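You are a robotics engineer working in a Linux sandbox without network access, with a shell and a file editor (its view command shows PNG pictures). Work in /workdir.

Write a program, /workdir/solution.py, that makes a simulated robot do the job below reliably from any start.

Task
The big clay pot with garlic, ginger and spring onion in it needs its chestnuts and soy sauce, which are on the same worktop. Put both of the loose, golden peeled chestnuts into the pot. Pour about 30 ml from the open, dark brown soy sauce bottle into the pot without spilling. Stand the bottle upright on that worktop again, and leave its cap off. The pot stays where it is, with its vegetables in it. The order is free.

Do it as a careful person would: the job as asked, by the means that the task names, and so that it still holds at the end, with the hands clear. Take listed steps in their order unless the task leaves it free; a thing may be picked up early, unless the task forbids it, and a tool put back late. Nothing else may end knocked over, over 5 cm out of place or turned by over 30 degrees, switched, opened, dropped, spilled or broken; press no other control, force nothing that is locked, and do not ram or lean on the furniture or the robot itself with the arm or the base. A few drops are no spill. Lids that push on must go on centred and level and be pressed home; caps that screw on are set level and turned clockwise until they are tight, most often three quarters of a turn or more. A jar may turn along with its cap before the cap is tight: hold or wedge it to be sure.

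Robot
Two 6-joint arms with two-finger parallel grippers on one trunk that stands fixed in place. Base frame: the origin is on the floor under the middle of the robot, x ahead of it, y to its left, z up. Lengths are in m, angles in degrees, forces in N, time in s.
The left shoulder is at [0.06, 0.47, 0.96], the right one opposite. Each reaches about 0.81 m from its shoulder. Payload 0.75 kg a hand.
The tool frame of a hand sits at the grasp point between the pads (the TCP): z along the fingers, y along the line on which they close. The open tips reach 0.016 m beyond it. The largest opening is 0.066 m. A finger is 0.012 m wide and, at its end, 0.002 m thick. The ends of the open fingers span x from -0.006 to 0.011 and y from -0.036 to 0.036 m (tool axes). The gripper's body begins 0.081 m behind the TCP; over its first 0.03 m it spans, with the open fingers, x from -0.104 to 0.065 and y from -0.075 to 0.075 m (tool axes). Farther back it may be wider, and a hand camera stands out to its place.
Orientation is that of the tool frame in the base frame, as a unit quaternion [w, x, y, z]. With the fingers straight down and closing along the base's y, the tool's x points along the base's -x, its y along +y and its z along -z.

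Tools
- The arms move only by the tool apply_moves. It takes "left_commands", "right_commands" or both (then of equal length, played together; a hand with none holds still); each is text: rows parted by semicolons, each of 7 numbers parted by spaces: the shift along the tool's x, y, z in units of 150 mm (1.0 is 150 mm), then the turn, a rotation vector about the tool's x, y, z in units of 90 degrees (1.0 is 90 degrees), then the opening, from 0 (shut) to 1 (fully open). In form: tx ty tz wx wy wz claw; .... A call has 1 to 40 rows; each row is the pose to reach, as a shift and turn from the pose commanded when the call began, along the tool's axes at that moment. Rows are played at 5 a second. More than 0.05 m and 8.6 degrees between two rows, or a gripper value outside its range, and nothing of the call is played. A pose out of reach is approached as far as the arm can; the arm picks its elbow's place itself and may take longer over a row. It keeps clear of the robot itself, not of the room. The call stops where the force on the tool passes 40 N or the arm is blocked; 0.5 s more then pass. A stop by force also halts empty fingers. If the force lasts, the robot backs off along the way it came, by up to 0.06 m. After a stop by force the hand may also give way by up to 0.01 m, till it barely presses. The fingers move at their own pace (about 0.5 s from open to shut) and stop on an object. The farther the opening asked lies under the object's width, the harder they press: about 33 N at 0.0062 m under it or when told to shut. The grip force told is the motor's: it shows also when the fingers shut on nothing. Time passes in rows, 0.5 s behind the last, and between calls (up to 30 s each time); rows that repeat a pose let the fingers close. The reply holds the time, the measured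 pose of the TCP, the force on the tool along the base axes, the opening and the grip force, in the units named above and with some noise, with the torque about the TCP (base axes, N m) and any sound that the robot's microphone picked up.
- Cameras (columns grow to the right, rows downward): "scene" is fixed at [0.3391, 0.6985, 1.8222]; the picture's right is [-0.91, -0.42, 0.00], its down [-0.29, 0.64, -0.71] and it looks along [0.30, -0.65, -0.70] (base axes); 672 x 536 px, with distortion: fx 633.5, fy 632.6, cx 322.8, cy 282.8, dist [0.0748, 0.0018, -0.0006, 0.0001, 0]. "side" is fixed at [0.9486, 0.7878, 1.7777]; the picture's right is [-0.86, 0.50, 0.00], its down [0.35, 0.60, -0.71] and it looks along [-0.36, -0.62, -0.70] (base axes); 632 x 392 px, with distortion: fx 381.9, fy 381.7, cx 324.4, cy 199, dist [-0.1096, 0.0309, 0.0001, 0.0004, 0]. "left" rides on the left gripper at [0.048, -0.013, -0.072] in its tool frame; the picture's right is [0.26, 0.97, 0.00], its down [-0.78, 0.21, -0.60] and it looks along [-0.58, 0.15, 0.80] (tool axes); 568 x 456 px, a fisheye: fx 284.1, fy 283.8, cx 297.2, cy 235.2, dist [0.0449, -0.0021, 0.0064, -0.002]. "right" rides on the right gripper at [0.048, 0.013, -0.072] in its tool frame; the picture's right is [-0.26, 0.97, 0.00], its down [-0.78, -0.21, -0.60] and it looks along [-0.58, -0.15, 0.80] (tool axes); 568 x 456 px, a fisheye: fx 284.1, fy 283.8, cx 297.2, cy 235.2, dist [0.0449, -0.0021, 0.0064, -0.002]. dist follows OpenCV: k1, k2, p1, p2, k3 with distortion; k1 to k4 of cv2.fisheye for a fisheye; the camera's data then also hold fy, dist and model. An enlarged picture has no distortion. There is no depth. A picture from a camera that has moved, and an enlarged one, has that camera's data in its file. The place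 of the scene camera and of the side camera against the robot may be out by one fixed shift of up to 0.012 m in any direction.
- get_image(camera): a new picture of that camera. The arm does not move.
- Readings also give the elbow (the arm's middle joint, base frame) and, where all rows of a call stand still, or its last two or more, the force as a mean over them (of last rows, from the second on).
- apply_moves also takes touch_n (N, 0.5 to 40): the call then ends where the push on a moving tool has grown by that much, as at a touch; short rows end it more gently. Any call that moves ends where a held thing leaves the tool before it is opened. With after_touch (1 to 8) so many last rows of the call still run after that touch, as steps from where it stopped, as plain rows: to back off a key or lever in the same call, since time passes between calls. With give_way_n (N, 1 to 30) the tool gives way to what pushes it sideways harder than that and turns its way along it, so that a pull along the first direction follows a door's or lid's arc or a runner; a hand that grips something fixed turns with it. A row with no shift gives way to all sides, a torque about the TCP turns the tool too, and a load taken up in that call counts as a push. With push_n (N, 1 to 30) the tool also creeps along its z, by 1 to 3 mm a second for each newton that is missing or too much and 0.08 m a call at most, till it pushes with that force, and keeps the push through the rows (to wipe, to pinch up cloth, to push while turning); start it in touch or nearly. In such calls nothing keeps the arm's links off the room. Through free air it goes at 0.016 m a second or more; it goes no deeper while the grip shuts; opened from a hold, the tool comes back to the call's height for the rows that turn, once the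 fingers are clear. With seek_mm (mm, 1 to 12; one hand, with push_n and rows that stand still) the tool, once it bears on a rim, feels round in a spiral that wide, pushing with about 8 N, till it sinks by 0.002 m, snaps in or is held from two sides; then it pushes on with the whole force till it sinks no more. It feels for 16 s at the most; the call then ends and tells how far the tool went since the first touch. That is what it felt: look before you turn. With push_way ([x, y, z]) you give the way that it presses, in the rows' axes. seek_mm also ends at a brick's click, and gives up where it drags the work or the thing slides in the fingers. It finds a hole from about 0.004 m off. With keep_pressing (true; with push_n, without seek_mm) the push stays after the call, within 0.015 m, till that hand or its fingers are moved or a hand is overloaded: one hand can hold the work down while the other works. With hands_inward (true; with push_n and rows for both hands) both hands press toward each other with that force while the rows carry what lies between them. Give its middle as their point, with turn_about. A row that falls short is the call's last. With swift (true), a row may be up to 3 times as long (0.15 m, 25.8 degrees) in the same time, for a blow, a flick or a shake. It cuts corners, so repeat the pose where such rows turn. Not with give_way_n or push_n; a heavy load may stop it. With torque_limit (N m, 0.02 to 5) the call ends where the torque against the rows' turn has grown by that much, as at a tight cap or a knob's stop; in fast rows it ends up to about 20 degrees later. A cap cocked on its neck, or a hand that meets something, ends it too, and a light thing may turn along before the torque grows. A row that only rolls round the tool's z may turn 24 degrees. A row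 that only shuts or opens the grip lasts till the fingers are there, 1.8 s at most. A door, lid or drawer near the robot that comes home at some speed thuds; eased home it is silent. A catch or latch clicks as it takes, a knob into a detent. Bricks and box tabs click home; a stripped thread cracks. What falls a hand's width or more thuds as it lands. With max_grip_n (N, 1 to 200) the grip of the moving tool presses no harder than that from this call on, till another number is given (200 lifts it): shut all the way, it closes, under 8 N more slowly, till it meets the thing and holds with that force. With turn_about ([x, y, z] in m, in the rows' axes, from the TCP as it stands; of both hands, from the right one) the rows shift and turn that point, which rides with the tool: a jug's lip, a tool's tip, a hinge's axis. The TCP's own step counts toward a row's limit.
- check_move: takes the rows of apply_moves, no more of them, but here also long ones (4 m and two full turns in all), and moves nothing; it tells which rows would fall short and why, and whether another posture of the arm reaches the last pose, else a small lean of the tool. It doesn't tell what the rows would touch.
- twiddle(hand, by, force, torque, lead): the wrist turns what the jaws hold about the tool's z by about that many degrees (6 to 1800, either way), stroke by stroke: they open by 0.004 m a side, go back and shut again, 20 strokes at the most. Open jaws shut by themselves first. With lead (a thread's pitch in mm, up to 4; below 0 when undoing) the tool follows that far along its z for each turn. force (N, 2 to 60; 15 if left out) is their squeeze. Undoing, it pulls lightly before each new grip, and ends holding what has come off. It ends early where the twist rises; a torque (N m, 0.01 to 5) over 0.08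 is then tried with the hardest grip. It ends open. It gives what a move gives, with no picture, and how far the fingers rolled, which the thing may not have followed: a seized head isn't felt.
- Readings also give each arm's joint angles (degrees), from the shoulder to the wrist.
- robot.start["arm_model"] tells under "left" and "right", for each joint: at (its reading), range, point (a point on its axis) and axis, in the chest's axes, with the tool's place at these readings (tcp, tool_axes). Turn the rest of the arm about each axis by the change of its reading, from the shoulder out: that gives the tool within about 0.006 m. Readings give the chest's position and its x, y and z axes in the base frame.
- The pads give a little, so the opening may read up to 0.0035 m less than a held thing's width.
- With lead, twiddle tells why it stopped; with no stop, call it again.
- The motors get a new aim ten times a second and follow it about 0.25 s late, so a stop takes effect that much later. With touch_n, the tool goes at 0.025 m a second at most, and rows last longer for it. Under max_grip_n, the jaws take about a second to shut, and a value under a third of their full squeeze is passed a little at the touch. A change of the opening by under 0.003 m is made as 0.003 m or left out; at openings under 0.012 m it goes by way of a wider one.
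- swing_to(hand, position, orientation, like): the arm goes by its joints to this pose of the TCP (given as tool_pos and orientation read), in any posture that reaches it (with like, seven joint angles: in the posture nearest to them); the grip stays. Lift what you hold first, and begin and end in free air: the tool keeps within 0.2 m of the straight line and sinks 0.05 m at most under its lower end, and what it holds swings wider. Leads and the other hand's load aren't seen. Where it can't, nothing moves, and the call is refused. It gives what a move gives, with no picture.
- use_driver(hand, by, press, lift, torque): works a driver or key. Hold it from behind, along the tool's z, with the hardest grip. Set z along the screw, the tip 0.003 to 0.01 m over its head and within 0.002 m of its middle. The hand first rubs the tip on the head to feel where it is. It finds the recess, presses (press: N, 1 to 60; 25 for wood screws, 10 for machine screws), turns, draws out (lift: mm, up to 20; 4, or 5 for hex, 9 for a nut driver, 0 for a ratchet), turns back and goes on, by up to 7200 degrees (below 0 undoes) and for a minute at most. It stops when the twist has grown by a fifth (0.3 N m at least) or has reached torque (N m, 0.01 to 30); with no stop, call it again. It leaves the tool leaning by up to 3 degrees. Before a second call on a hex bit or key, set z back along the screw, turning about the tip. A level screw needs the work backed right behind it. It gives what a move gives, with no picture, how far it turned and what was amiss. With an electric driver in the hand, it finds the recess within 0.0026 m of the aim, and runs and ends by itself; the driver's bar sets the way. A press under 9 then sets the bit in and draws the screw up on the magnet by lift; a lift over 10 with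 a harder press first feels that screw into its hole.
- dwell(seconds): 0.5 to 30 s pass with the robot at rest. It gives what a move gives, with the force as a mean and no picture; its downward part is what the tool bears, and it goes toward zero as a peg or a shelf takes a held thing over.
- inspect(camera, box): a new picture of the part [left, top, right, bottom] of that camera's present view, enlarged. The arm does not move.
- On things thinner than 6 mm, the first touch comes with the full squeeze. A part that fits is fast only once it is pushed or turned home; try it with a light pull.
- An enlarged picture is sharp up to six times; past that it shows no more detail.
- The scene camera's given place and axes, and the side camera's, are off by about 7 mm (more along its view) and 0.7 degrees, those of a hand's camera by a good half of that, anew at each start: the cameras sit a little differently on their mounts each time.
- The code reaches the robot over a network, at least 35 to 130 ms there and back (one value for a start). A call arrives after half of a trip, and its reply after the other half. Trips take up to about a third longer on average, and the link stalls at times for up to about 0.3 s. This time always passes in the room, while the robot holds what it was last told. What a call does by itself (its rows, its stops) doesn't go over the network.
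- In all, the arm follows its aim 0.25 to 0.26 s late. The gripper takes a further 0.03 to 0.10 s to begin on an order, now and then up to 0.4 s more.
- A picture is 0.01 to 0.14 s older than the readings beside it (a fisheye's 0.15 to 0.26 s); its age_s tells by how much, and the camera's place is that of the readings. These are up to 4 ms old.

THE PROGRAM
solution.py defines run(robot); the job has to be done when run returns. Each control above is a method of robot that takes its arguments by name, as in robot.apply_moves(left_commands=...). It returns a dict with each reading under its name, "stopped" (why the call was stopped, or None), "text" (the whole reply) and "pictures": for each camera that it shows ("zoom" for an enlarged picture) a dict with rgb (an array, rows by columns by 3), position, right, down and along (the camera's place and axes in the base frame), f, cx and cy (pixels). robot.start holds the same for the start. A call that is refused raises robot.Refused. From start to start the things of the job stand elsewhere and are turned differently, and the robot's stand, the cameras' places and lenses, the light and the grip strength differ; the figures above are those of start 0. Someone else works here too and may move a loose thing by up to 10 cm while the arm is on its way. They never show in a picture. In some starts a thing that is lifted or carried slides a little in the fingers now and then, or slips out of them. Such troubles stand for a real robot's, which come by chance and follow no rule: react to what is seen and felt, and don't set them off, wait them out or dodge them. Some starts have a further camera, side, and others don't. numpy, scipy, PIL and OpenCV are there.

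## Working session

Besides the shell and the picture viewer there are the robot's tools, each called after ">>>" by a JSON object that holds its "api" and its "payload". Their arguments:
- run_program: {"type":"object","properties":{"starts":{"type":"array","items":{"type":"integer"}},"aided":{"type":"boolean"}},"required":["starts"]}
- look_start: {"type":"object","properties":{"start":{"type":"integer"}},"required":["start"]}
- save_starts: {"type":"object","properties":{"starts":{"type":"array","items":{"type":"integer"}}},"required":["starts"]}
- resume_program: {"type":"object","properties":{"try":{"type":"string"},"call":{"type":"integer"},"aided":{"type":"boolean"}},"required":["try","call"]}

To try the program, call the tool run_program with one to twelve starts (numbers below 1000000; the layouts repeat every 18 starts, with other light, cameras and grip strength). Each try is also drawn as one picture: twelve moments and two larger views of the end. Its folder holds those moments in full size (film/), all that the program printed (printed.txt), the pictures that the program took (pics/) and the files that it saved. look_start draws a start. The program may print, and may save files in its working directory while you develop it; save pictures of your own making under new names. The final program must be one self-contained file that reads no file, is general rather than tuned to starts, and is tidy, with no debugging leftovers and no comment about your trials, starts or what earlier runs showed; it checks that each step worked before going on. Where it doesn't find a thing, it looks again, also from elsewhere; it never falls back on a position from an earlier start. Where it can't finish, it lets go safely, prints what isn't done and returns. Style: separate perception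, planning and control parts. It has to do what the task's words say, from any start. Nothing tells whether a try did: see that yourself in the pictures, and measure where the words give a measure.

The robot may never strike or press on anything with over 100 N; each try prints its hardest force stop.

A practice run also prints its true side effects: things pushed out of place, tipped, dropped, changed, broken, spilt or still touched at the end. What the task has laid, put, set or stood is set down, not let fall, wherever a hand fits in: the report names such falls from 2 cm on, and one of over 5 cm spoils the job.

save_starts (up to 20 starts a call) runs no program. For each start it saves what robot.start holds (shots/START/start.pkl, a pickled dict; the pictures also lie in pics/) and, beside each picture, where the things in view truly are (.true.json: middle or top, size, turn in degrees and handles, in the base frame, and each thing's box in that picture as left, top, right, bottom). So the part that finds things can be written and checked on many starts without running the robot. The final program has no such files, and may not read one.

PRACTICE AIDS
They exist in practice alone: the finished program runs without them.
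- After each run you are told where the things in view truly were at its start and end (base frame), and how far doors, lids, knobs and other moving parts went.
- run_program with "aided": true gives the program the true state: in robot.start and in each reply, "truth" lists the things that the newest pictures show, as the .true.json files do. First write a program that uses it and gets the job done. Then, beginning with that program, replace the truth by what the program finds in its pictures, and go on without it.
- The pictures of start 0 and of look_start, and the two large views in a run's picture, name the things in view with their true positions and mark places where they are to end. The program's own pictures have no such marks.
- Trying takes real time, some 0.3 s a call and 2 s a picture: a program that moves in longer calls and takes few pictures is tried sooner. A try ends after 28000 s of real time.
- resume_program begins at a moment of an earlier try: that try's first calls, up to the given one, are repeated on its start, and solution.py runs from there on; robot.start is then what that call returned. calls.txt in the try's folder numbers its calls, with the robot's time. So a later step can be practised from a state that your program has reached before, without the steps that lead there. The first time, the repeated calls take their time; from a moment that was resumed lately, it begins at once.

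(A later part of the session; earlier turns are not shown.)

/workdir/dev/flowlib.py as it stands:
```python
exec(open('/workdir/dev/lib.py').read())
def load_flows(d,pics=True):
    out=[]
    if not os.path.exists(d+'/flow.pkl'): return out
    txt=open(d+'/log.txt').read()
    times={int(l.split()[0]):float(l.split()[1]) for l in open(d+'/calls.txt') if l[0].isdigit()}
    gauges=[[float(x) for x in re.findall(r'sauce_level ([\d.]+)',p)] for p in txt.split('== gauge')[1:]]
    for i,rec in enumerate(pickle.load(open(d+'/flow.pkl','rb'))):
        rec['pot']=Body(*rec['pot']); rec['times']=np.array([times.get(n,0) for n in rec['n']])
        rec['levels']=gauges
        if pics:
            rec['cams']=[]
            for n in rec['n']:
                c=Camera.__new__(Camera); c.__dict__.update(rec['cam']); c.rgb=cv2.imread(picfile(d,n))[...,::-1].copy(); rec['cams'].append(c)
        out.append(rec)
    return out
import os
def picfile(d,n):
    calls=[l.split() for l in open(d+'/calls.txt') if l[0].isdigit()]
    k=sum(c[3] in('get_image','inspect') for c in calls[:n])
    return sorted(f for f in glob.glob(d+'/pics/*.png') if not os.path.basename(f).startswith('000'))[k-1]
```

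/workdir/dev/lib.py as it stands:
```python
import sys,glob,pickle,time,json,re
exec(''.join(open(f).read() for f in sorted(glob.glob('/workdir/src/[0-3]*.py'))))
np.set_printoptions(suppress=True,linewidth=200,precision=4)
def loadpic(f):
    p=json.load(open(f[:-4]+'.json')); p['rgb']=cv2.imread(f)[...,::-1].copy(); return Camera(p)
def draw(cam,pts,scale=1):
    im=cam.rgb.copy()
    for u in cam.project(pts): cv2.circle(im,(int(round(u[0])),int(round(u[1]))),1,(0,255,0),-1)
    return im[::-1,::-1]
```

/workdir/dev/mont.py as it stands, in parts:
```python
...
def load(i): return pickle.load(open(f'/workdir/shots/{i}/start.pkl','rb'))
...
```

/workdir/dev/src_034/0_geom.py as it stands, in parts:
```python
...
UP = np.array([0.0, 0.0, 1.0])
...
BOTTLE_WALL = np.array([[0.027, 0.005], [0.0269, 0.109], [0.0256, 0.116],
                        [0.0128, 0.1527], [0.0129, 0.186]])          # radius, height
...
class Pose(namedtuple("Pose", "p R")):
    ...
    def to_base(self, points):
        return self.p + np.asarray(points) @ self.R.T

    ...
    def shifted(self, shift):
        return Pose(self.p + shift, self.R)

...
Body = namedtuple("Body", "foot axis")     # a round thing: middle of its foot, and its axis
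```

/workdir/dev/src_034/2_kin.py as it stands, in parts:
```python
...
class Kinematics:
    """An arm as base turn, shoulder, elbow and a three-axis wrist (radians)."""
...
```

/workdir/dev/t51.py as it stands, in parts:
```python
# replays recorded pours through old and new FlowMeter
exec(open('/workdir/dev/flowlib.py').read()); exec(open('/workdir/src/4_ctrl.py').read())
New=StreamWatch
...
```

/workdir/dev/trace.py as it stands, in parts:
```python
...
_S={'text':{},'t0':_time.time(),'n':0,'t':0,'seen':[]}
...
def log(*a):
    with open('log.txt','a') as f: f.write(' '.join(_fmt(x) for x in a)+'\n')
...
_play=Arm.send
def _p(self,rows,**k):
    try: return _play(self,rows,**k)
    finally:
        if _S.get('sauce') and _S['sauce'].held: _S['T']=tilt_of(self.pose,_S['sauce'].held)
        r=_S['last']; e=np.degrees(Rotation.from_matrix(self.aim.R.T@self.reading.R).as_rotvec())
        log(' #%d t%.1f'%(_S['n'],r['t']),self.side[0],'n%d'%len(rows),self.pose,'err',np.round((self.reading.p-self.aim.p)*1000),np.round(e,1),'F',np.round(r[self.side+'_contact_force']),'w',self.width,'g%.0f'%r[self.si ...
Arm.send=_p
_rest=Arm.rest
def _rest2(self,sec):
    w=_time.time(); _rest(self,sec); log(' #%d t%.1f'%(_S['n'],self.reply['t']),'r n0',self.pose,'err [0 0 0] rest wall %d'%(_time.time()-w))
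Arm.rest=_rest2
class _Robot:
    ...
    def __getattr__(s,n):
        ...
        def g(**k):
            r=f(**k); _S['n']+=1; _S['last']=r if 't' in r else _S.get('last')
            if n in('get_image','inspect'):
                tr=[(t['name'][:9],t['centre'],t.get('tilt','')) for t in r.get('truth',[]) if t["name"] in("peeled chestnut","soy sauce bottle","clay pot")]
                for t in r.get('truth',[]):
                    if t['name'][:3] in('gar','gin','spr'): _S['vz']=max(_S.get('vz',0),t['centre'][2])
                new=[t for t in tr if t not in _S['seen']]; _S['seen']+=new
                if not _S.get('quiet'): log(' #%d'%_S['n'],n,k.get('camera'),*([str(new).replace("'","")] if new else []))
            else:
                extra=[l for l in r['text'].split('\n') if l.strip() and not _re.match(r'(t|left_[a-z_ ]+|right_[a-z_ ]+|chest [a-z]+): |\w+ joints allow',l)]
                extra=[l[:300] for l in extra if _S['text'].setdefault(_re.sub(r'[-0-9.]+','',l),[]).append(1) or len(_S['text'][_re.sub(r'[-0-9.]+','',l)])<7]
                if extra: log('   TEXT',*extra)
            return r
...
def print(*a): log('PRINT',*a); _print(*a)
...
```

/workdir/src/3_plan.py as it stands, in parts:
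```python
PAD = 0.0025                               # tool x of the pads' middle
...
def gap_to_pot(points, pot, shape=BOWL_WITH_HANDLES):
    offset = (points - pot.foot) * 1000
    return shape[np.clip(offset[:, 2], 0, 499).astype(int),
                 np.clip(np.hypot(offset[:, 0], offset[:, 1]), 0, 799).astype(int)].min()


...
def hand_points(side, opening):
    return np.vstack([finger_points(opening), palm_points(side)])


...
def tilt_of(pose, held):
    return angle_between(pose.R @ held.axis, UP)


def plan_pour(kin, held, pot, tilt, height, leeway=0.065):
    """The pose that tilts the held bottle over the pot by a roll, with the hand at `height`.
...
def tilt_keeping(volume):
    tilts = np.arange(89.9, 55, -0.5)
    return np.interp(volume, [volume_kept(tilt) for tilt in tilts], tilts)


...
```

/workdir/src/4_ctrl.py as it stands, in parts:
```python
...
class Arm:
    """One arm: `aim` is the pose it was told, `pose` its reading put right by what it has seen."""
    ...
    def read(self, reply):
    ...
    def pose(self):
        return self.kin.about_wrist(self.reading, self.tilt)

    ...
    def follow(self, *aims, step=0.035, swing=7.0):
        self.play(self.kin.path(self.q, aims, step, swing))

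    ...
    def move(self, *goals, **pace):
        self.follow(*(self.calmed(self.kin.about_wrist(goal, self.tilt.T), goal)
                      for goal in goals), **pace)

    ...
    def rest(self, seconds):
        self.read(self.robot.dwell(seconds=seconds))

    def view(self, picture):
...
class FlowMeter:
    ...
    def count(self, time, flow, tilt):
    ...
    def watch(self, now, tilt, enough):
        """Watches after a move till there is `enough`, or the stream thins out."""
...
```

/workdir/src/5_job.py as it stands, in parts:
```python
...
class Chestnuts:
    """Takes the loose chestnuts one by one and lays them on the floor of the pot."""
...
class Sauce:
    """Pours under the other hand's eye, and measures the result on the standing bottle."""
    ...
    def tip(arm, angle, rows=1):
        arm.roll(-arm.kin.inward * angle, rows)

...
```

```bash
cd /workdir && python3 - <<'EOF'
import glob,re
for f in sorted(glob.glob('runs/037*/log.txt')):
    L=[(l.split()[1],int(l.split()[-1])) for l in open(f) if l.startswith('==')]
    print(f[14:18],[(a[0],b[1]-a[1]) for a,b in zip(L,L[1:]) if a[0] in('pour','stand')],L[-1], re.findall(r'rest wall (\d+)',open(f).read()))
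EOF
sed -n '240,254p' runs/037_start5005/log.txt | cut -c1-200
```

```text
5004 [('pour', 2136), ('stand', 112)] ('park', 2634) ['234']
5005 [('pour', 1221), ('stand', 711), ('pour', 1074), ('stand', 175)] ('park', 3664) ['112', '330']
5006 [('pour', 1991), ('stand', 317)] ('park', 2655) ['418']
5007 [('pour', 2139), ('stand', 541)] ('park', 3052) []
5008 [('pour', 2053), ('stand', 540)] ('park', 2915) ['172']
5009 [('pour', 1829), ('stand', 594)] ('park', 2766) ['292']
5010 [('pour', 2570), ('stand', 193)] ('park', 3083) ['92']
5011 [('pour', 1639), ('stand', 497)] ('park', 2437) ['231']
5012 [('pour', 1638), ('stand', 263)] ('park', 2214) ['454']
5013 [('pour', 2055), ('stand', 194)] ('park', 2571) ['291']
5014 [('pour', 1945), ('stand', 205)] ('park', 2505) []
5015 [('pour', 1939), ('stand', 236)] ('park', 2545) []
== stand right (Body([ 0.5397 -0.2514  0.903 ] ax [0. 0.]), Pose([ 0.5495 -0.2495  0.9857] y24 p14), Pose([ 0.5514 -0.2487  0.9908] y24 p12), 0, 15) wall 1481
 #246 t198.7 r n10 Pose([ 0.6452 -0.1218  1.1143] y11 p19) err [  8.   6. -38.] [-2.   2.2 -1.5] F [23. 18. -2.] w 0.0483 g25 q [ 38  31  59 -55  31   7] T50.81 
 #247 t202.3 r n15 Pose([ 0.5469 -0.2511  1.1614] y25 p30) err [  7.   4. -22.] [ 0.1  2.8 -0.5] F [16.  9.  3.] w 0.0483 g25 q [24  0 90  1 29 -1] T16.15 
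 #248 get_image right
    refind_held (Body([ 0.0792 -0.0012  0.0078] [-0.973 -0.004 -0.232]), 0.6828) 
 #249 t205.6 r n12 Pose([ 0.5441 -0.2496  1.0574] y24 p12) err [ 1. -0. -1.] [-0.   1.  -0.6] F [ 3. -1.  4.] w 0.0483 g25 q [ 25   4 118   2 -21  -2] T1.83 
 #250 get_image right
    refind_held (Body([ 0.0771 -0.001   0.0088] [-0.972 -0.004 -0.234]), 0.601) (2.1s)
   TEXT heard: thud
 #251 t210.4 r n10 Pose([ 0.5485 -0.2476  1.0011] y24 p13) err [ 1. -1. -2.] [ 0.3  0.8 -0.2] F [3. 0. 4.] w 0.0483 g25 q [ 25  11 120   2 -29  -2] T0.36 
 #252 t212.3 r n7 Pose([ 0.5503 -0.2461  0.986 ] y24 p11) err [ 3. -1. 17.] [ 0.3 -1.8 -0.4] F [ 1.  1. 13.] w 0.0482 g25 q [ 25  14 121   1 -35  -1] T2.62 
 #253 t214.2 r n1 Pose([ 0.5504 -0.2461  0.986 ] y24 p11) err [ 3. -1. 17.] [ 0.3 -1.9 -0.3] F [-0.  1.  2.] w 0.0659 g0 q [ 25  14 121   1 -35  -1] 
 #254 t216.6 r n9 Pose([ 0.4661 -0.2858  0.9809] y24 p16) err [ 3.  1. -8.] [ 0.2  0.7 -0.2] F [11.  6. -8.] w 0.0659 g0 q [ 24  -1 139   0 -34  -1] 
 #255 t219.0 r n9 Pose([ 0.4496 -0.2927  1.0304] y24 p46) err [ -1.  -1. -14.] [ 0.1  1.4 -0.4] F [  2.  -0. -10.] w 0.0659 g0 q [ 24 -10 118  -1  28   0] 
== gauge right Body([ 0.5397 -0.2514  0.903 ] ax [0. 0.]) wall 2192
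```

View /workdir/runs/037_start5005/film.png

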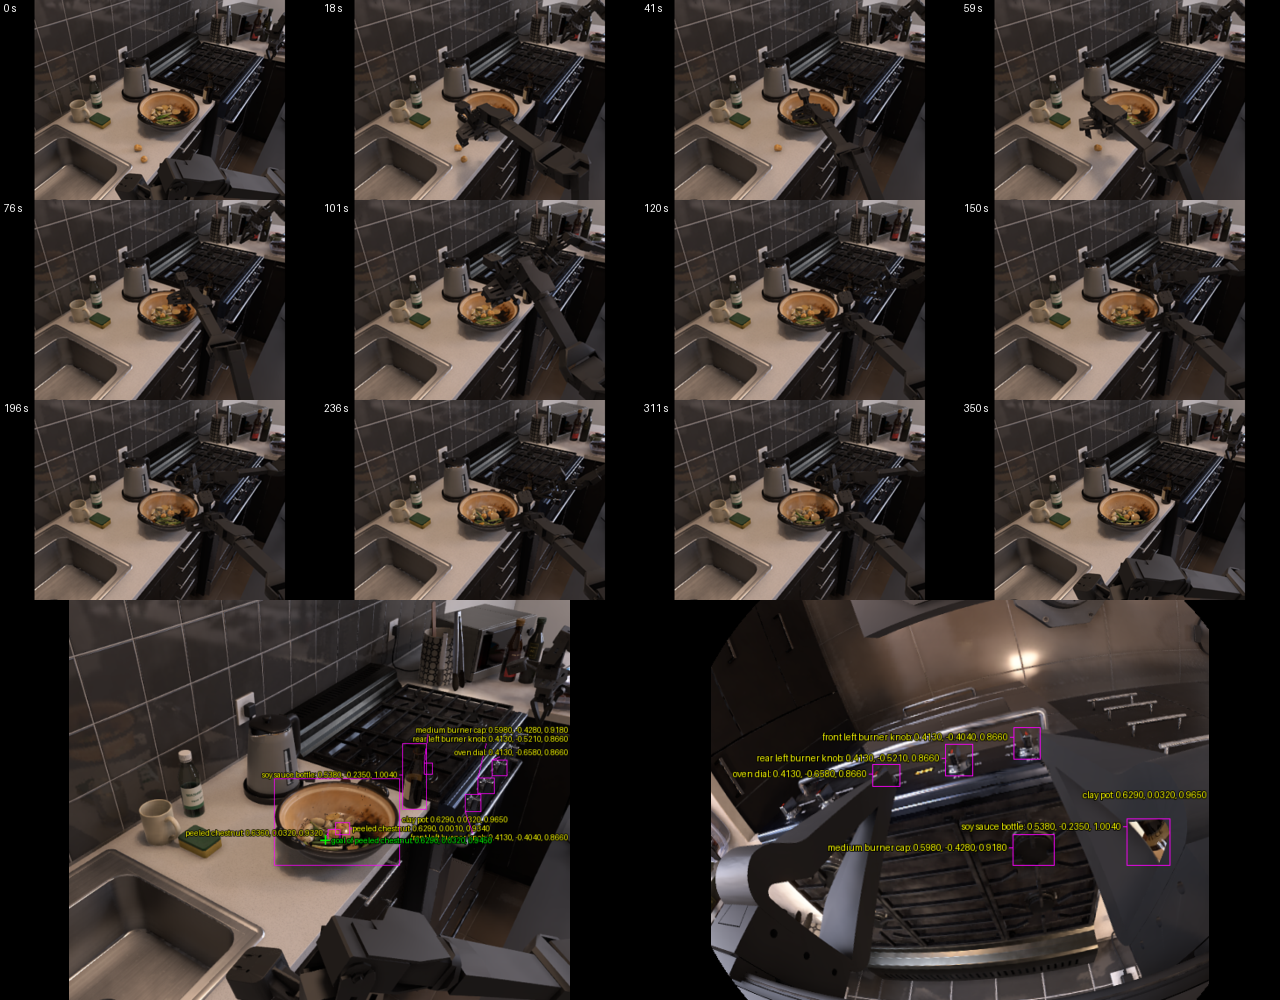

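```bash
cd /workdir && cp -r src dev/src_037 && python3 - <<'EOF'
p='dev/trace.py'; s=open(p).read()
s=s.replace("""def _p(self,rows,**k):
    try""","""def _p(self,rows,**k):
    w0=_time.time(); t0=(_S.get('last') or {'t':0})['t']
    try""")
s=s.replace("log(' #%d t%.1f'%(_S['n'],r['t']),self.side[0],'n%d'%len(rows),","log(' #%d t%.1f'%(_S['n'],r['t']),self.side[0],'n%d'%len(rows),'W%.0f'%((_time.time()-w0)/(.5+.2*len(rows))),")
s=s.replace("_rest=Arm.rest\n","_rest=Arm.rest\n")
s=s.replace("""            r=f(**k); _S['n']+=1;""","""            w0=_time.time(); r=f(**k); _S['n']+=1
            if n=='dwell': _S.setdefault('dw',[]).append('%.0f%s'%((_time.time()-w0)/k['seconds'],'T'*r['text'].count('thud')))
           """)
s=s.replace("'err [0 0 0] rest wall %d'%(_time.time()-w))","'err [0 0 0] rest wall %d'%(_time.time()-w),*_S.pop('dw',[]))")
open(p,'w').write(s)
p='src/4_ctrl.py'; s=open(p).read()
s=s.replace('''        self.read(self.robot.dwell(seconds=seconds))
''','''        for _ in range(round(seconds / 2)):
            self.read(self.robot.dwell(seconds=2))
''')
open(p,'w').write(s)
EOF
grep -n -A5 "def g(\*\*k)" dev/trace.py; cat > dev/hop8.py <<'EOF'


# ---- experiment: what stirs the poured sauce, as told by the time that a call takes ----
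def _dose(self, arm, meter, steepest):
    R=arm.robot; out=[]
    def timed(what,f):
        w=_time.time(); t=_S['last']['t']; f(); dt=_S['last']['t']-t
        out.append('%s@%.0f/%.0f:%.0f'%(what,tilt_of(arm.pose,self.held),1000*(arm.pose.p[2]-.91),(_time.time()-w)/max(dt,.1)) if what!='d' else '%.0f'%((_time.time()-w)/max(dt,.1))); return (_time.time()-w)/max(dt,.1)
    def rest(n=20):
        for _ in range(n):
            if timed('d',lambda:R.dwell(seconds=1))<2.2: break
    def shift(what,*d): timed(what,lambda:arm.follow(arm.aim.shifted(np.array(d)),step=.009)); rest()
    def roll(a): timed('roll',lambda:self.tip(arm,a,int(abs(a)/2))); rest()
    for _ in range(40):
        tilt=tilt_of(arm.pose,self.held); meter.watch(arm.reply['t'],tilt,9)
        if meter.seen>7: break
        self.tip(arm,.5)
    v=_S['V']
    if v==0:
        roll(-8); shift('side',0,.012,0); shift('side',0,-.012,0); roll(-2); roll(2); shift('up',0,0,.08); roll(-4); roll(-4); roll(-4); roll(-4)
    elif v==1:
        roll(-22); shift('side',0,.012,0); shift('side',0,-.012,0); roll(4); roll(4); roll(4); roll(-4); roll(-4); roll(-4)
    else:
        timed('b',lambda:self.tip(arm,-8,4)); timed('raise',lambda:arm.move(plan_pour(arm.kin,self.held,arm.pot,55,.26,.09),step=.009,swing=2.0)); rest()
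    print(' '.join(out)); meter.amount=30
    _S['done']=True
Sauce.dose=_dose
SETTLING=0
_tip0=Sauce.tip
Sauce.tip=staticmethod(lambda arm,angle,rows=1: None if _S.get('done') else _tip0(arm,angle,rows))
_st=Sauce.stand
def _st2(s,arm,grip):
    _st(s,arm,grip)
    if _S.get('done'): arm.rest(4); raise KeyboardInterrupt
Sauce.stand=_st2
Chestnuts.do=lambda s:[]
_run5=run
def run(robot):
    b=np.array([t['centre'][:2] for t in robot.start['truth'] if t['name']=='soy sauce bottle'][0])
    B={0:[0.559,-0.244],1:[0.627,-0.248],2:[0.533,-0.24],3:[0.592,-0.208]}
    _S['V']=min(B,key=lambda k:np.linalg.norm(b-B[k])); print('variant',_S['V'])
    try: _run5(robot)
    except KeyboardInterrupt: pass
EOF
./mk.sh dev/trace.py dev/hop8.py
```

```text
66:        def g(**k):
67-            w0=_time.time(); r=f(**k); _S['n']+=1
68-            if n=='dwell': _S.setdefault('dw',[]).append('%.0f%s'%((_time.time()-w0)/k['seconds'],'T'*r['text'].count('thud')))
69-            _S['last']=r if 't' in r else _S.get('last')
70-            if n in('get_image','inspect'):
71-                tr=[(t['name'][:9],t['centre'],t.get('tilt','')) for t in r.get('truth',[]) if t["name"] in("peeled chestnut","soy sauce bottle","clay pot")]
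```

>>> {"api": "run_program", "payload": {"starts": [4108,4113,4105,4116], "aided": true}}

```text
start 4108: the program ran to its end; ended at 318 s after 383 calls; force stops 0; side effects: something was spilt; picture: runs/038_start4108/film.png
truly, at the start (base frame, m): peeled chestnut middle [0.575, 0.329, 0.921], turned 51.0 degrees; clay pot middle [0.62, 0.02, 0.965], turned 180.0 degrees; peeled chestnut middle [0.658, 0.301, 0.921], turned -107.0 degrees; soy sauce bottle middle [0.559, -0.244, 1.004], turned -115.0 degrees; sink unit worktop top [0.808, 0.033, 0.91], turned -90.0 degrees; rear left burner knob middle [0.413, -0.521, 0.866], turned to 0.0 degrees (shut 0.0, open 270.0); front left burner knob middle [0.413, -0.404, 0.866], turned to 0.0 degrees (shut 0.0, open 270.0); oven dial middle [0.413, -0.658, 0.866], turned to 0.0 degrees (shut 0.0, open 270.0); medium burner cap middle [0.598, -0.428, 0.918], turned -180.0 degrees; garlic clove middle [0.576, 0.076, 0.926], turned 111.0 degrees; ginger slice middle [0.57, 0.051, 0.924], turned 180.0 degrees; ginger slice middle [0.607, 0.109, 0.935], turned 169.0 degrees; spring onion piece middle [0.557, 0.017, 0.926], turned -113.0 degrees; spring onion piece middle [0.568, 0.028, 0.927], turned -107.0 degrees; spring onion piece middle [0.607, 0.09, 0.931], turned 5.0 degrees; spring onion piece middle [0.585, 0.037, 0.928], turned 61.0 degrees
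truly, at the end (base frame, m): peeled chestnut middle [0.575, 0.329, 0.921], turned 51.0 degrees; clay pot middle [0.62, 0.02, 0.965], turned 180.0 degrees; peeled chestnut middle [0.658, 0.301, 0.921], turned -107.0 degrees; soy sauce bottle middle [0.562, -0.239, 1.004], turned -115.0 degrees; sink unit worktop top [0.808, 0.033, 0.91], turned -90.0 degrees; front left burner knob middle [0.413, -0.404, 0.866], turned to 0.0 degrees (shut 0.0, open 270.0); medium burner cap middle [0.598, -0.428, 0.918], turned -180.0 degrees; garlic clove middle [0.578, 0.084, 0.926], turned 90.0 degrees; ginger slice middle [0.602, 0.098, 0.928], turned 157.0 degrees; spring onion piece middle [0.596, 0.081, 0.93], turned 56.0 degrees; spring onion piece middle [0.574, 0.049, 0.925], turned 110.0 degrees; ginger slice middle [0.561, 0.03, 0.923], turned 131.0 degrees; left burner grate middle [0.703, -0.416, 0.926], turned 180.0 degrees; ginger slice middle [0.609, -0.029, 0.923], turned -123.0 degrees; garlic clove middle [0.643, -0.046, 0.93], turned 176.0 degrees; spring onion piece middle [0.62, 0.078, 0.931], turned 73.0 degrees
truly, parts that move: rear left burner knob turns from 0 (shut) to 270 (open) degrees: 0 at the start, 0 to 0 on the way, 0 at the end; front left burner knob turns from 0 (shut) to 270 (open) degrees: 0 at the start, 0 to 0 on the way, 0 at the end; oven dial turns from 0 (shut) to 270 (open) degrees: 0 at the start, 0 to 0 on the way, 0 at the end; kettle switch turns from 0 (shut) to 14 (open) degrees: 0 at the start, 0 to 0 on the way, 0 at the end; kettle lid turns from 0 (shut) to 82 (open) degrees: -0 at the start, -0 to -0 on the way, -0 at the end
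variant 0
sauce: the bottle is not where the hand is going
sauce: the bottle slid down in the fingers
roll@80/160:6 5 4 2 side@79/166:8 8 12 6 3 3 2 2 side@80/145:13 10 8 3 2 roll@78/146:6 9 16 19 13 13 6 3 3 6 3 3 2 2 2 2 5 2 roll@79/151:9 8 7 7 8 8 16 20 12 9 10 10 11 6 6 2 2 2 up@79/244:13 11 9 4 6 4 3 3 3 3 3 3 3 5 3 3 3 3 3 3 3 roll@76/241:12 11 6 2 roll@72/241:2 2 roll@68/240:2 2 roll@65/238:2 2

start 4113: the program ran to its end; ended at 150 s after 190 calls; force stops 0; side effects: none; picture: runs/038_start4113/film.png
truly, at the start (base frame, m): peeled chestnut middle [0.563, 0.282, 0.921], turned 140.0 degrees; clay pot middle [0.62, 0.02, 0.965], turned 180.0 degrees; peeled chestnut middle [0.636, 0.303, 0.921], turned -25.0 degrees; soy sauce bottle middle [0.627, -0.248, 1.004], turned 7.0 degrees; sink unit worktop top [0.808, 0.033, 0.91], turned -90.0 degrees; rear left burner knob middle [0.413, -0.521, 0.866], turned to 0.0 degrees (shut 0.0, open 270.0); front left burner knob middle [0.413, -0.404, 0.866], turned to 0.0 degrees (shut 0.0, open 270.0); oven dial middle [0.413, -0.658, 0.866], turned to 0.0 degrees (shut 0.0, open 270.0); medium burner cap middle [0.598, -0.428, 0.918], turned -180.0 degrees; garlic clove middle [0.576, 0.076, 0.926], turned 111.0 degrees; ginger slice middle [0.57, 0.051, 0.924], turned 180.0 degrees; spring onion piece middle [0.557, 0.017, 0.926], turned -113.0 degrees; ginger slice middle [0.607, 0.109, 0.935], turned 169.0 degrees; spring onion piece middle [0.568, 0.028, 0.927], turned -107.0 degrees; spring onion piece middle [0.607, 0.09, 0.931], turned 5.0 degrees; spring onion piece middle [0.585, 0.037, 0.928], turned 61.0 degrees
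truly, at the end (base frame, m): peeled chestnut middle [0.563, 0.282, 0.921], turned 140.0 degrees; clay pot middle [0.62, 0.02, 0.965], turned 180.0 degrees; peeled chestnut middle [0.636, 0.303, 0.921], turned -25.0 degrees; soy sauce bottle middle [0.63, -0.247, 1.004], turned 10.0 degrees; sink unit worktop top [0.808, 0.033, 0.91], turned -90.0 degrees; medium burner cap middle [0.598, -0.428, 0.918], turned -180.0 degrees; left burner grate middle [0.703, -0.416, 0.926], turned 180.0 degrees; front left burner knob middle [0.413, -0.404, 0.866], turned to 0.0 degrees (shut 0.0, open 270.0); lid middle [0.75, -0.22, 0.918], turned -180.0 degrees; ginger slice middle [0.628, -0.046, 0.924], turned 174.0 degrees; garlic clove middle [0.576, 0.075, 0.926], turned 113.0 degrees; ginger slice middle [0.607, 0.109, 0.935], turned 169.0 degrees; ginger slice middle [0.57, 0.051, 0.924], turned 180.0 degrees; garlic clove middle [0.666, -0.054, 0.932], turned 146.0 degrees; spring onion piece middle [0.607, 0.09, 0.931], turned 5.0 degrees; spring onion piece middle [0.554, 0.021, 0.926], turned -109.0 degrees
truly, parts that move: rear left burner knob turns from 0 (shut) to 270 (open) degrees: 0 at the start, 0 to 0 on the way, 0 at the end; front left burner knob turns from 0 (shut) to 270 (open) degrees: 0 at the start, 0 to 0 on the way, 0 at the end; oven dial turns from 0 (shut) to 270 (open) degrees: 0 at the start, 0 to 0 on the way, 0 at the end; kettle switch turns from 0 (shut) to 14 (open) degrees: 0 at the start, 0 to 0 on the way, 0 at the end
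variant 1
roll@62/174:8 7 3 2 3 3 2 2 2 3 3 2 3 3 3 2 2 side@62/176:4 2 side@63/160:3 3 2 roll@66/159:2 2 roll@70/159:2 2 roll@74/159:3 2 roll@70/159:2 2 roll@67/160:2 2 roll@63/160:2 2

start 4105: the program ran to its end; ended at 110 s after 142 calls; force stops 0; side effects: none; picture: runs/038_start4105/film.png
truly, at the start (base frame, m): peeled chestnut middle [0.634, 0.285, 0.921], turned 86.0 degrees; clay pot middle [0.629, 0.032, 0.965], turned 170.0 degrees; peeled chestnut middle [0.571, 0.323, 0.921], turned -150.0 degrees; soy sauce bottle middle [0.533, -0.24, 1.004], turned 81.0 degrees; sink unit worktop top [0.808, 0.033, 0.91], turned -90.0 degrees; rear left burner knob middle [0.413, -0.521, 0.866], turned to 0.0 degrees (shut 0.0, open 270.0); front left burner knob middle [0.413, -0.404, 0.866], turned to 0.0 degrees (shut 0.0, open 270.0); oven dial middle [0.413, -0.658, 0.866], turned to 0.0 degrees (shut 0.0, open 270.0); medium burner cap middle [0.598, -0.428, 0.918], turned -180.0 degrees
truly, at the end (base frame, m): peeled chestnut middle [0.634, 0.285, 0.921], turned 86.0 degrees; clay pot middle [0.629, 0.032, 0.965], turned 170.0 degrees; peeled chestnut middle [0.571, 0.323, 0.921], turned -150.0 degrees; soy sauce bottle middle [0.537, -0.24, 1.004], turned 77.0 degrees; sink unit worktop top [0.808, 0.033, 0.91], turned -90.0 degrees; front left burner knob middle [0.413, -0.404, 0.866], turned to 0.0 degrees (shut 0.0, open 270.0); medium burner cap middle [0.598, -0.428, 0.918], turned -180.0 degrees; garlic clove middle [0.595, 0.094, 0.926], turned 101.0 degrees; ginger slice middle [0.585, 0.071, 0.924], turned 170.0 degrees; spring onion piece middle [0.567, 0.04, 0.926], turned -123.0 degrees; ginger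 slice middle [0.631, 0.122, 0.935], turned 159.0 degrees; spring onion piece middle [0.579, 0.048, 0.927], turned -117.0 degrees; spring onion piece middle [0.628, 0.103, 0.931], turned -5.0 degrees; rear left burner knob middle [0.413, -0.521, 0.866], turned to 0.0 degrees (shut 0.0, open 270.0); spring onion piece middle [0.598, 0.055, 0.928], turned 51.0 degrees; left burner grate middle [0.703, -0.416, 0.926], turned 180.0 degrees
truly, parts that move: rear left burner knob turns from 0 (shut) to 270 (open) degrees: 0 at the start, 0 to 0 on the way, 0 at the end; front left burner knob turns from 0 (shut) to 270 (open) degrees: 0 at the start, 0 to 0 on the way, 0 at the end; oven dial turns from 0 (shut) to 270 (open) degrees: 0 at the start, 0 to 0 on the way, 0 at the end
variant 2
b@80/174:8 raise@56/220:6 10 5 2

start 4116: the program ran to its end; ended at 110 s after 186 calls; force stops 0; side effects: none; picture: runs/038_start4116/film.png
truly, at the start (base frame, m): peeled chestnut middle [0.571, 0.247, 0.921], turned 80.0 degrees; clay pot middle [0.62, 0.02, 0.965], turned 180.0 degrees; peeled chestnut middle [0.653, 0.323, 0.921], turned 151.0 degrees; soy sauce bottle middle [0.592, -0.208, 1.004], turned -93.0 degrees; sink unit worktop top [0.808, 0.033, 0.91], turned -90.0 degrees; rear left burner knob middle [0.413, -0.521, 0.866], turned to 0.0 degrees (shut 0.0, open 270.0); front left burner knob middle [0.413, -0.404, 0.866], turned to 0.0 degrees (shut 0.0, open 270.0); oven dial middle [0.413, -0.658, 0.866], turned to 0.0 degrees (shut 0.0, open 270.0); medium burner cap middle [0.598, -0.428, 0.918], turned -180.0 degrees; garlic clove middle [0.576, 0.076, 0.926], turned 111.0 degrees; ginger slice middle [0.57, 0.051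, 0.924], turned 180.0 degrees; spring onion piece middle [0.557, 0.017, 0.926], turned -113.0 degrees; ginger slice middle [0.607, 0.109, 0.935], turned 169.0 degrees; spring onion piece middle [0.568, 0.028, 0.927], turned -107.0 degrees; spring onion piece middle [0.607, 0.09, 0.931], turned 5.0 degrees; spring onion piece middle [0.585, 0.037, 0.928], turned 61.0 degrees
truly, at the end (base frame, m): peeled chestnut middle [0.571, 0.247, 0.921], turned 80.0 degrees; clay pot middle [0.62, 0.02, 0.965], turned 180.0 degrees; peeled chestnut middle [0.653, 0.323, 0.921], turned 151.0 degrees; soy sauce bottle middle [0.596, -0.207, 1.004], turned -93.0 degrees; sink unit worktop top [0.808, 0.033, 0.91], turned -90.0 degrees; medium burner cap middle [0.598, -0.428, 0.918], turned -180.0 degrees; front left burner knob middle [0.413, -0.404, 0.866], turned to 0.0 degrees (shut 0.0, open 270.0); ginger slice middle [0.629, -0.051, 0.925], turned 178.0 degrees; lid middle [0.75, -0.22, 0.918], turned -180.0 degrees; garlic clove middle [0.666, -0.054, 0.932], turned 146.0 degrees; left burner grate middle [0.703, -0.416, 0.926], turned 180.0 degrees; garlic clove middle [0.576, 0.076, 0.926], turned 112.0 degrees; ginger slice middle [0.607, 0.108, 0.935], turned 168.0 degrees; ginger slice middle [0.57, 0.051, 0.924], turned 180.0 degrees; garlic clove middle [0.66, -0.029, 0.93], turned 26.0 degrees; spring onion piece middle [0.607, 0.09, 0.931], turned 6.0 degrees
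truly, parts that move: rear left burner knob turns from 0 (shut) to 270 (open) degrees: 0 at the start, 0 to 0 on the way, 0 at the end; front left burner knob turns from 0 (shut) to 270 (open) degrees: 0 at the start, 0 to 0 on the way, 0 at the end; oven dial turns from 0 (shut) to 270 (open) degrees: 0 at the start, 0 to 0 on the way, 0 at the end; kettle switch turns from 0 (shut) to 14 (open) degrees: 0 at the start, 0 to 0 on the way, 0 at the end
variant 3
b@77/173:13 raise@56/214:11 7 8 9 6 3 2 3 2
```

```bash
cd /workdir && for s in 4108 4113 4105 4116; do echo $s; tac runs/038_start$s/log.txt | sed '/== stand/q' | tac | grep " t[0-9]\|thud" | sed 's/Pose(\[//; s/y.*err//; s/F \[.*\] T/T/; s/F \[.*//' | cut -c1-110; done; grep -n thud runs/038*/log.txt; grep -n "seen" runs/038_start4108/log.txt | tail -3; grep -A25 "seen" runs/038_start4108/log.txt | grep " t[0-9]" | tail -14 | cut -c1-170
```

```text
4108
 #372 t295.9 r n7 W2  0.6433 -0.1222  1.1126]  [  6.   7. -38.] [-2.1  2.6 -1.4] T50.14 
 #373 t299.5 r n15 W2  0.5558 -0.2186  1.1678]  [  8.   5. -22.] [-0.   2.6 -0.3] T14.56 
 #375 t302.8 r n12 W3  0.5502 -0.22    1.0659]  [ 0.  0. -3.] [ 0.4  1.1 -0.2] T1.44 
 #377 t305.5 r n9 W3  0.5578 -0.2174  1.0158]  [ 0. -1. -2.] [ 0.3  0.4 -0.2] T0.79 
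 #378 t307.5 r n7 W2  0.5589 -0.2148  0.9931]  [ 2.  1. 12.] [-0.3 -1.3 -0.3] T1.69 
 #379 t308.5 r n1 W2  0.5589 -0.2154  0.9861]  [2. 1. 5.] [ 0.3 -0.4 -0.2] 
 #380 t310.9 r n9 W1  0.4734 -0.2582  0.9811]  [  1.   2. -10.] [0.1 1.6 0.1] 
 #381 t313.3 r n9 W1  0.4606 -0.2673  1.037 ]  [  1.  -1. -15.] [ 0.3  2.  -0.4] 
 #383 t318.4 r n0  0.4611 -0.2663  1.0405]  [0 0 0] rest wall 10 1 4
4113
 #178 t126.5 r n7 W2  0.6322 -0.1028  1.1149]  [  6.   9. -46.] [-3.   2.4 -2. ] T50.65 
 #179 t130.1 r n15 W2  0.6317 -0.2341  1.1714]  [ 10.   6. -33.] [-0.1  3.1 -0.6] T11.36 
 #181 t133.2 r n11 W3  0.6293 -0.24    1.0566]  [  4.   4. -28.] [-0.3  3.2 -0.5] T0.12 
 #183 t135.7 r n7 W3  0.6303 -0.2395  1.0424]  [ 1. -1. -4.] [ 0.1  0.5 -0.3] T2.67 
 #184 t137.4 r n6 W2  0.6314 -0.2344  1.011 ]  [ -1.  -2. -10.] [ 0.1  1.3 -0.3] T0.77 
 #185 t139.4 r n7 W3  0.635  -0.2332  0.9951]  [ 1. -0. 11.] [ 0.4 -0.8 -0.3] T2.14 
 #186 t140.4 r n1 W2  0.6343 -0.2336  0.9886]  [ 1. -1.  4.] [ 0.4 -0.4 -0.2] 
 #187 t142.8 r n9 W2  0.5496 -0.2711  0.9781]  [  4.  -0. -14.] [-0.3  1.8 -0.3] 
 #188 t145.2 r n9 W2  0.533  -0.277   1.0333]  [  0.  -1. -20.] [ 0.1  1.9 -0.2] 
 #190 t150.4 r n0  0.5335 -0.2767  1.0366]  [0 0 0] rest wall 10 3 3
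4105
 #131 t86.0 r n4 W3  0.6399 -0.1312  1.1409]  [  6.   6. -32.] [-1.9  2.2 -1.2] T49.53 
 #132 t89.7 r n15 W3  0.5494 -0.2513  1.1646]  [  8.   4. -20.] [ 0.2  2.5 -0.6] T14.34 
 #134 t92.8 r n11 W3  0.5396 -0.2507  1.0696]  [ 0. -0. -2.] [-0.   0.7 -0.3] T1.85 
 #136 t95.5 r n9 W3  0.5492 -0.2472  1.018 ]  [ 1. -0. -2.] [ 0.3  0.4 -0.4] T0.26 
 #137 t97.5 r n7 W3  0.55   -0.2471  0.9935]  [ 2. -0.  9.] [ 0.4 -1.1 -0.3] T1.54 
 #138 t99.3 r n1 W7  0.5501 -0.2471  0.9935]  [ 3. -0.  9.] [ 0.4 -1.1 -0.3] 
 #139 t101.8 r n9 W3  0.4675 -0.2844  0.9901]  [ 2.  1. -8.] [-0.1  1.1 -0.4] 
 #140 t104.2 r n9 W2  0.4546 -0.2915  1.0458]  [  1.  -0. -14.] [ 0.1  1.5 -0.4] 
 #142 t109.5 r n0  0.4548 -0.2915  1.0482]  [0 0 0] rest wall 9 2 3
4116
 #174 t85.7 r n4 W2  0.6392 -0.1295  1.1389]  [  5.   6. -37.] [-2.5  3.  -1.3] T49.81 
 #175 t89.3 r n15 W2  0.6023 -0.2032  1.1582]  [  8.   6. -29.] [ 0.1  3.1 -0.3] T14.00 
 #177 t92.3 r n11 W2  0.5942 -0.207   1.0603]  [  2.   1. -17.] [ 0.2  2.4 -0. ] T0.74 
 #179 t94.6 r n8 W2  0.5994 -0.2041  1.0271]  [-0.  0. -5.] [-0.2  1.1 -0.3] T1.32 
 #180 t96.0 r n4 W3  0.6007 -0.2038  1.0158]  [-1. -0. -4.] [ 0.   0.9 -0.1] T0.25 
 #181 t98.0 r n7 W2  0.6031 -0.2025  0.9913]  [ 1.  0. 10.] [-0.1 -0.9 -0. ] T1.81 
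 #182 t99.8 r n1 W4  0.6032 -0.2026  0.9914]  [ 1.  0. 10.] [ 0.1 -0.9 -0.1] 
 #183 t102.2 r n9 W3  0.5202 -0.2431  0.9816]  [  1.   1. -12.] [ 0.2  1.6 -0.2] 
 #184 t104.5 r n9 W2  0.5068 -0.2494  1.0344]  [  0.   1. -18.] [-0.   1.9 -0.2] 
 #186 t109.7 r n0  0.507  -0.2493  1.037 ]  [0 0 0] rest wall 6 2 2
256:    seen 2.2 model 2.3 burst 2.4 max 2.34 n13 poured -0.2 veg z 0.936
258:    seen 6.9 model 6.6 burst 9.1 max 5.54 n17 poured -0.2 veg z 0.936
260:    seen 9.0 model 9.1 burst 11.4 max 1.97 n1 poured -0.2 veg z 0.936
 #341 t249.5 r n12 W13 Pose([ 0.655  -0.1087  1.1542] y11 p19) err [  2.   3. -13.] [-1.3  0.5 -0.3] F [-11.  -9.  -6.] w 0.0485 g32 q [ 38  37  43 -43  38 -37] T79.21 
 #362 t281.6 r n2 W13 Pose([ 0.656  -0.1077  1.1507] y11 p19) err [  3.   4. -17.] [-1.4  0.6 -0.6] F [-3. -4. -4.] w 0.0485 g32 q [ 38  37  43 -43  38 -33] T75.77 
 #366 t287.2 r n2 W2 Pose([ 0.6554 -0.1079  1.1511] y11 p19) err [  2.   4. -16.] [-1.7  0.8 -0.9] F [-11. -10.  -8.] w 0.0485 g31 q [ 38  37  43 -42  38 -30] T72.21 
 #368 t289.9 r n2 W2 Pose([ 0.6559 -0.108   1.1495] y11 p19) err [  3.   4. -18.] [-1.5  1.  -0.6] F [10.  8.  4.] w 0.0485 g31 q [ 38  37  43 -43  38 -25] T68.30 
 #370 t292.4 r n2 W2 Pose([ 0.6558 -0.1076  1.1478] y11 p19) err [  2.   4. -20.] [-1.5  1.  -1.3] F [-8. -8. -8.] w 0.0485 g31 q [ 38  37  43 -43  38 -21] T65.11 
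 #371 t292.4 r n0 Pose([ 0.6558 -0.1076  1.1478] y11 p19) err [0 0 0] rest wall 0 8 6 3 13 17 10 5 4 4 3 16 13 5 3 14 25 28 21 19 10 5 4 8 4 4 4 3 4 4 7 3 12 10 11 12 13 
 #372 t295.9 r n7 W2 Pose([ 0.6433 -0.1222  1.1126] y11 p19) err [  6.   7. -38.] [-2.1  2.6 -1.4] F [22. 19. -1.] w 0.0485 g31 q [ 38  31  60 -55  31   9] T50.14 
 #373 t299.5 r n15 W2 Pose([ 0.5558 -0.2186  1.1678] y28 p29) err [  8.   5. -22.] [-0.   2.6 -0.3] F [16. 10.  1.] w 0.0485 g31 q [26  4 84  3 30 -3] T14.56 
 #375 t302.8 r n12 W3 Pose([ 0.5502 -0.22    1.0659] y26 p14) err [ 0.  0. -3.] [ 0.4  1.1 -0.2] F [2. 1. 4.] w 0.0485 g32 q [ 27   6 112   2 -15   0] T1.44 
 #377 t305.5 r n9 W3 Pose([ 0.5578 -0.2174  1.0158] y26 p15) err [ 0. -1. -2.] [ 0.3  0.4 -0.2] F [2. 1. 4.] w 0.0485 g31 q [ 27  12 114   0 -22   1] T0.79 
 #378 t307.5 r n7 W2 Pose([ 0.5589 -0.2148  0.9931] y27 p14) err [ 2.  1. 12.] [-0.3 -1.3 -0.3] F [-0.  0. 10.] w 0.0485 g32 q [ 27  15 115  -1 -28   2] T1.69 
 #379 t308.5 r n1 W2 Pose([ 0.5589 -0.2154  0.9861] y26 p15) err [2. 1. 5.] [ 0.3 -0.4 -0.2] F [ 2. -0.  4.] w 0.066 g0 q [ 27  16 115   1 -28   1] 
 #380 t310.9 r n9 W1 Pose([ 0.4734 -0.2582  0.9811] y27 p17) err [  1.   2. -10.] [0.1 1.6 0.1] F [12.  7. -5.] w 0.066 g0 q [ 27   2 135   0 -32   1] 
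 #381 t313.3 r n9 W1 Pose([ 0.4606 -0.2673  1.037 ] y27 p47) err [  1.  -1. -15.] [ 0.3  2.  -0.4] F [ 1.  2. -9.] w 0.066 g0 q [ 27  -7 113   1  30  -1] 
```

```bash
cd /workdir && cat > dev/t68.py <<'EOF'
import sys,glob,pickle,re
exec(open('/workdir/dev/flowlib.py').read())
start=pickle.load(open(sorted(glob.glob('shots/*/start.pkl'))[0],'rb')); kin=Kinematics(start,'right')
for y in (-.08,.02,.07):
  for h in (.078,.098):
    pot=Body(np.array([.62,y,.91]),UP); ax=np.array([-np.cos(np.radians(15)),0,-np.sin(np.radians(15))]); held=Body(np.array([PAD,0,-.005])-ax*h,ax)
    u=np.cross(ax,[0,1,0]); pts=np.array([held.foot+ax*z+r*(np.cos(a)*u+np.sin(a)*np.array([0,1,0])) for z in np.arange(0,.18,.005) for r in [np.interp(z,BOTTLE_WALL[:,1],BOTTLE_WALL[:,0])] for a in np.arange(0,6.3,.2)])
    o=[]
    for tilt in (80,70,66,62,58):
        p=plan_pour(kin,held,pot,tilt,.18).shifted(-UP*.012)
        o.append('%d: %.0f/%.0f'%(tilt,1000*gap_to_pot(p.to_base(pts),pot),1000*gap_to_pot(p.to_base(hand_points('right',.05)),pot)))
    print(y,h,*o)
print([round(float(tilt_keeping(v)),1) for v in (220,195,165,140,110)])
EOF
python3 dev/t68.py; grep -h -B1 "rest wall" runs/037*/log.txt | grep " n4" | sed 's/.*Pose(\[//; s/\].* T/ T/'
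```

```text
-0.08 0.078 80: 25/9 70: 16/7 66: 12/8 62: 8/10 58: 3/12
-0.08 0.098 80: 21/9 70: 9/9 66: 4/10 62: 1/12 58: -5/15
0.02 0.078 80: 25/9 70: 16/7 66: 12/8 62: 8/10 58: 3/12
0.02 0.098 80: 21/9 70: 9/9 66: 4/10 62: 1/12 58: -5/15
0.07 0.078 80: 28/14 70: 21/20 66: 17/15 62: 15/12 58: 11/9
0.07 0.098 80: 26/13 70: 17/5 66: 13/3 62: 8/4 58: 4/5
[78.4, 80.4, 82.5, 84.2, 86.3]
 0.6443 -0.2153  1.076  T78.10 
 0.659  -0.1114  1.0816 T77.26 
 0.6599 -0.1099  1.0812 T78.76 
 0.6685 -0.2463  1.077  T79.16 
 0.6548 -0.1072  1.0733 T77.52 
 0.6579 -0.1144  1.0806 T79.96 
 0.6578 -0.1081  1.0804 T80.48 
 0.6366 -0.0824  1.0808 T78.68 
 0.6501 -0.0955  1.0831 T78.17 
```

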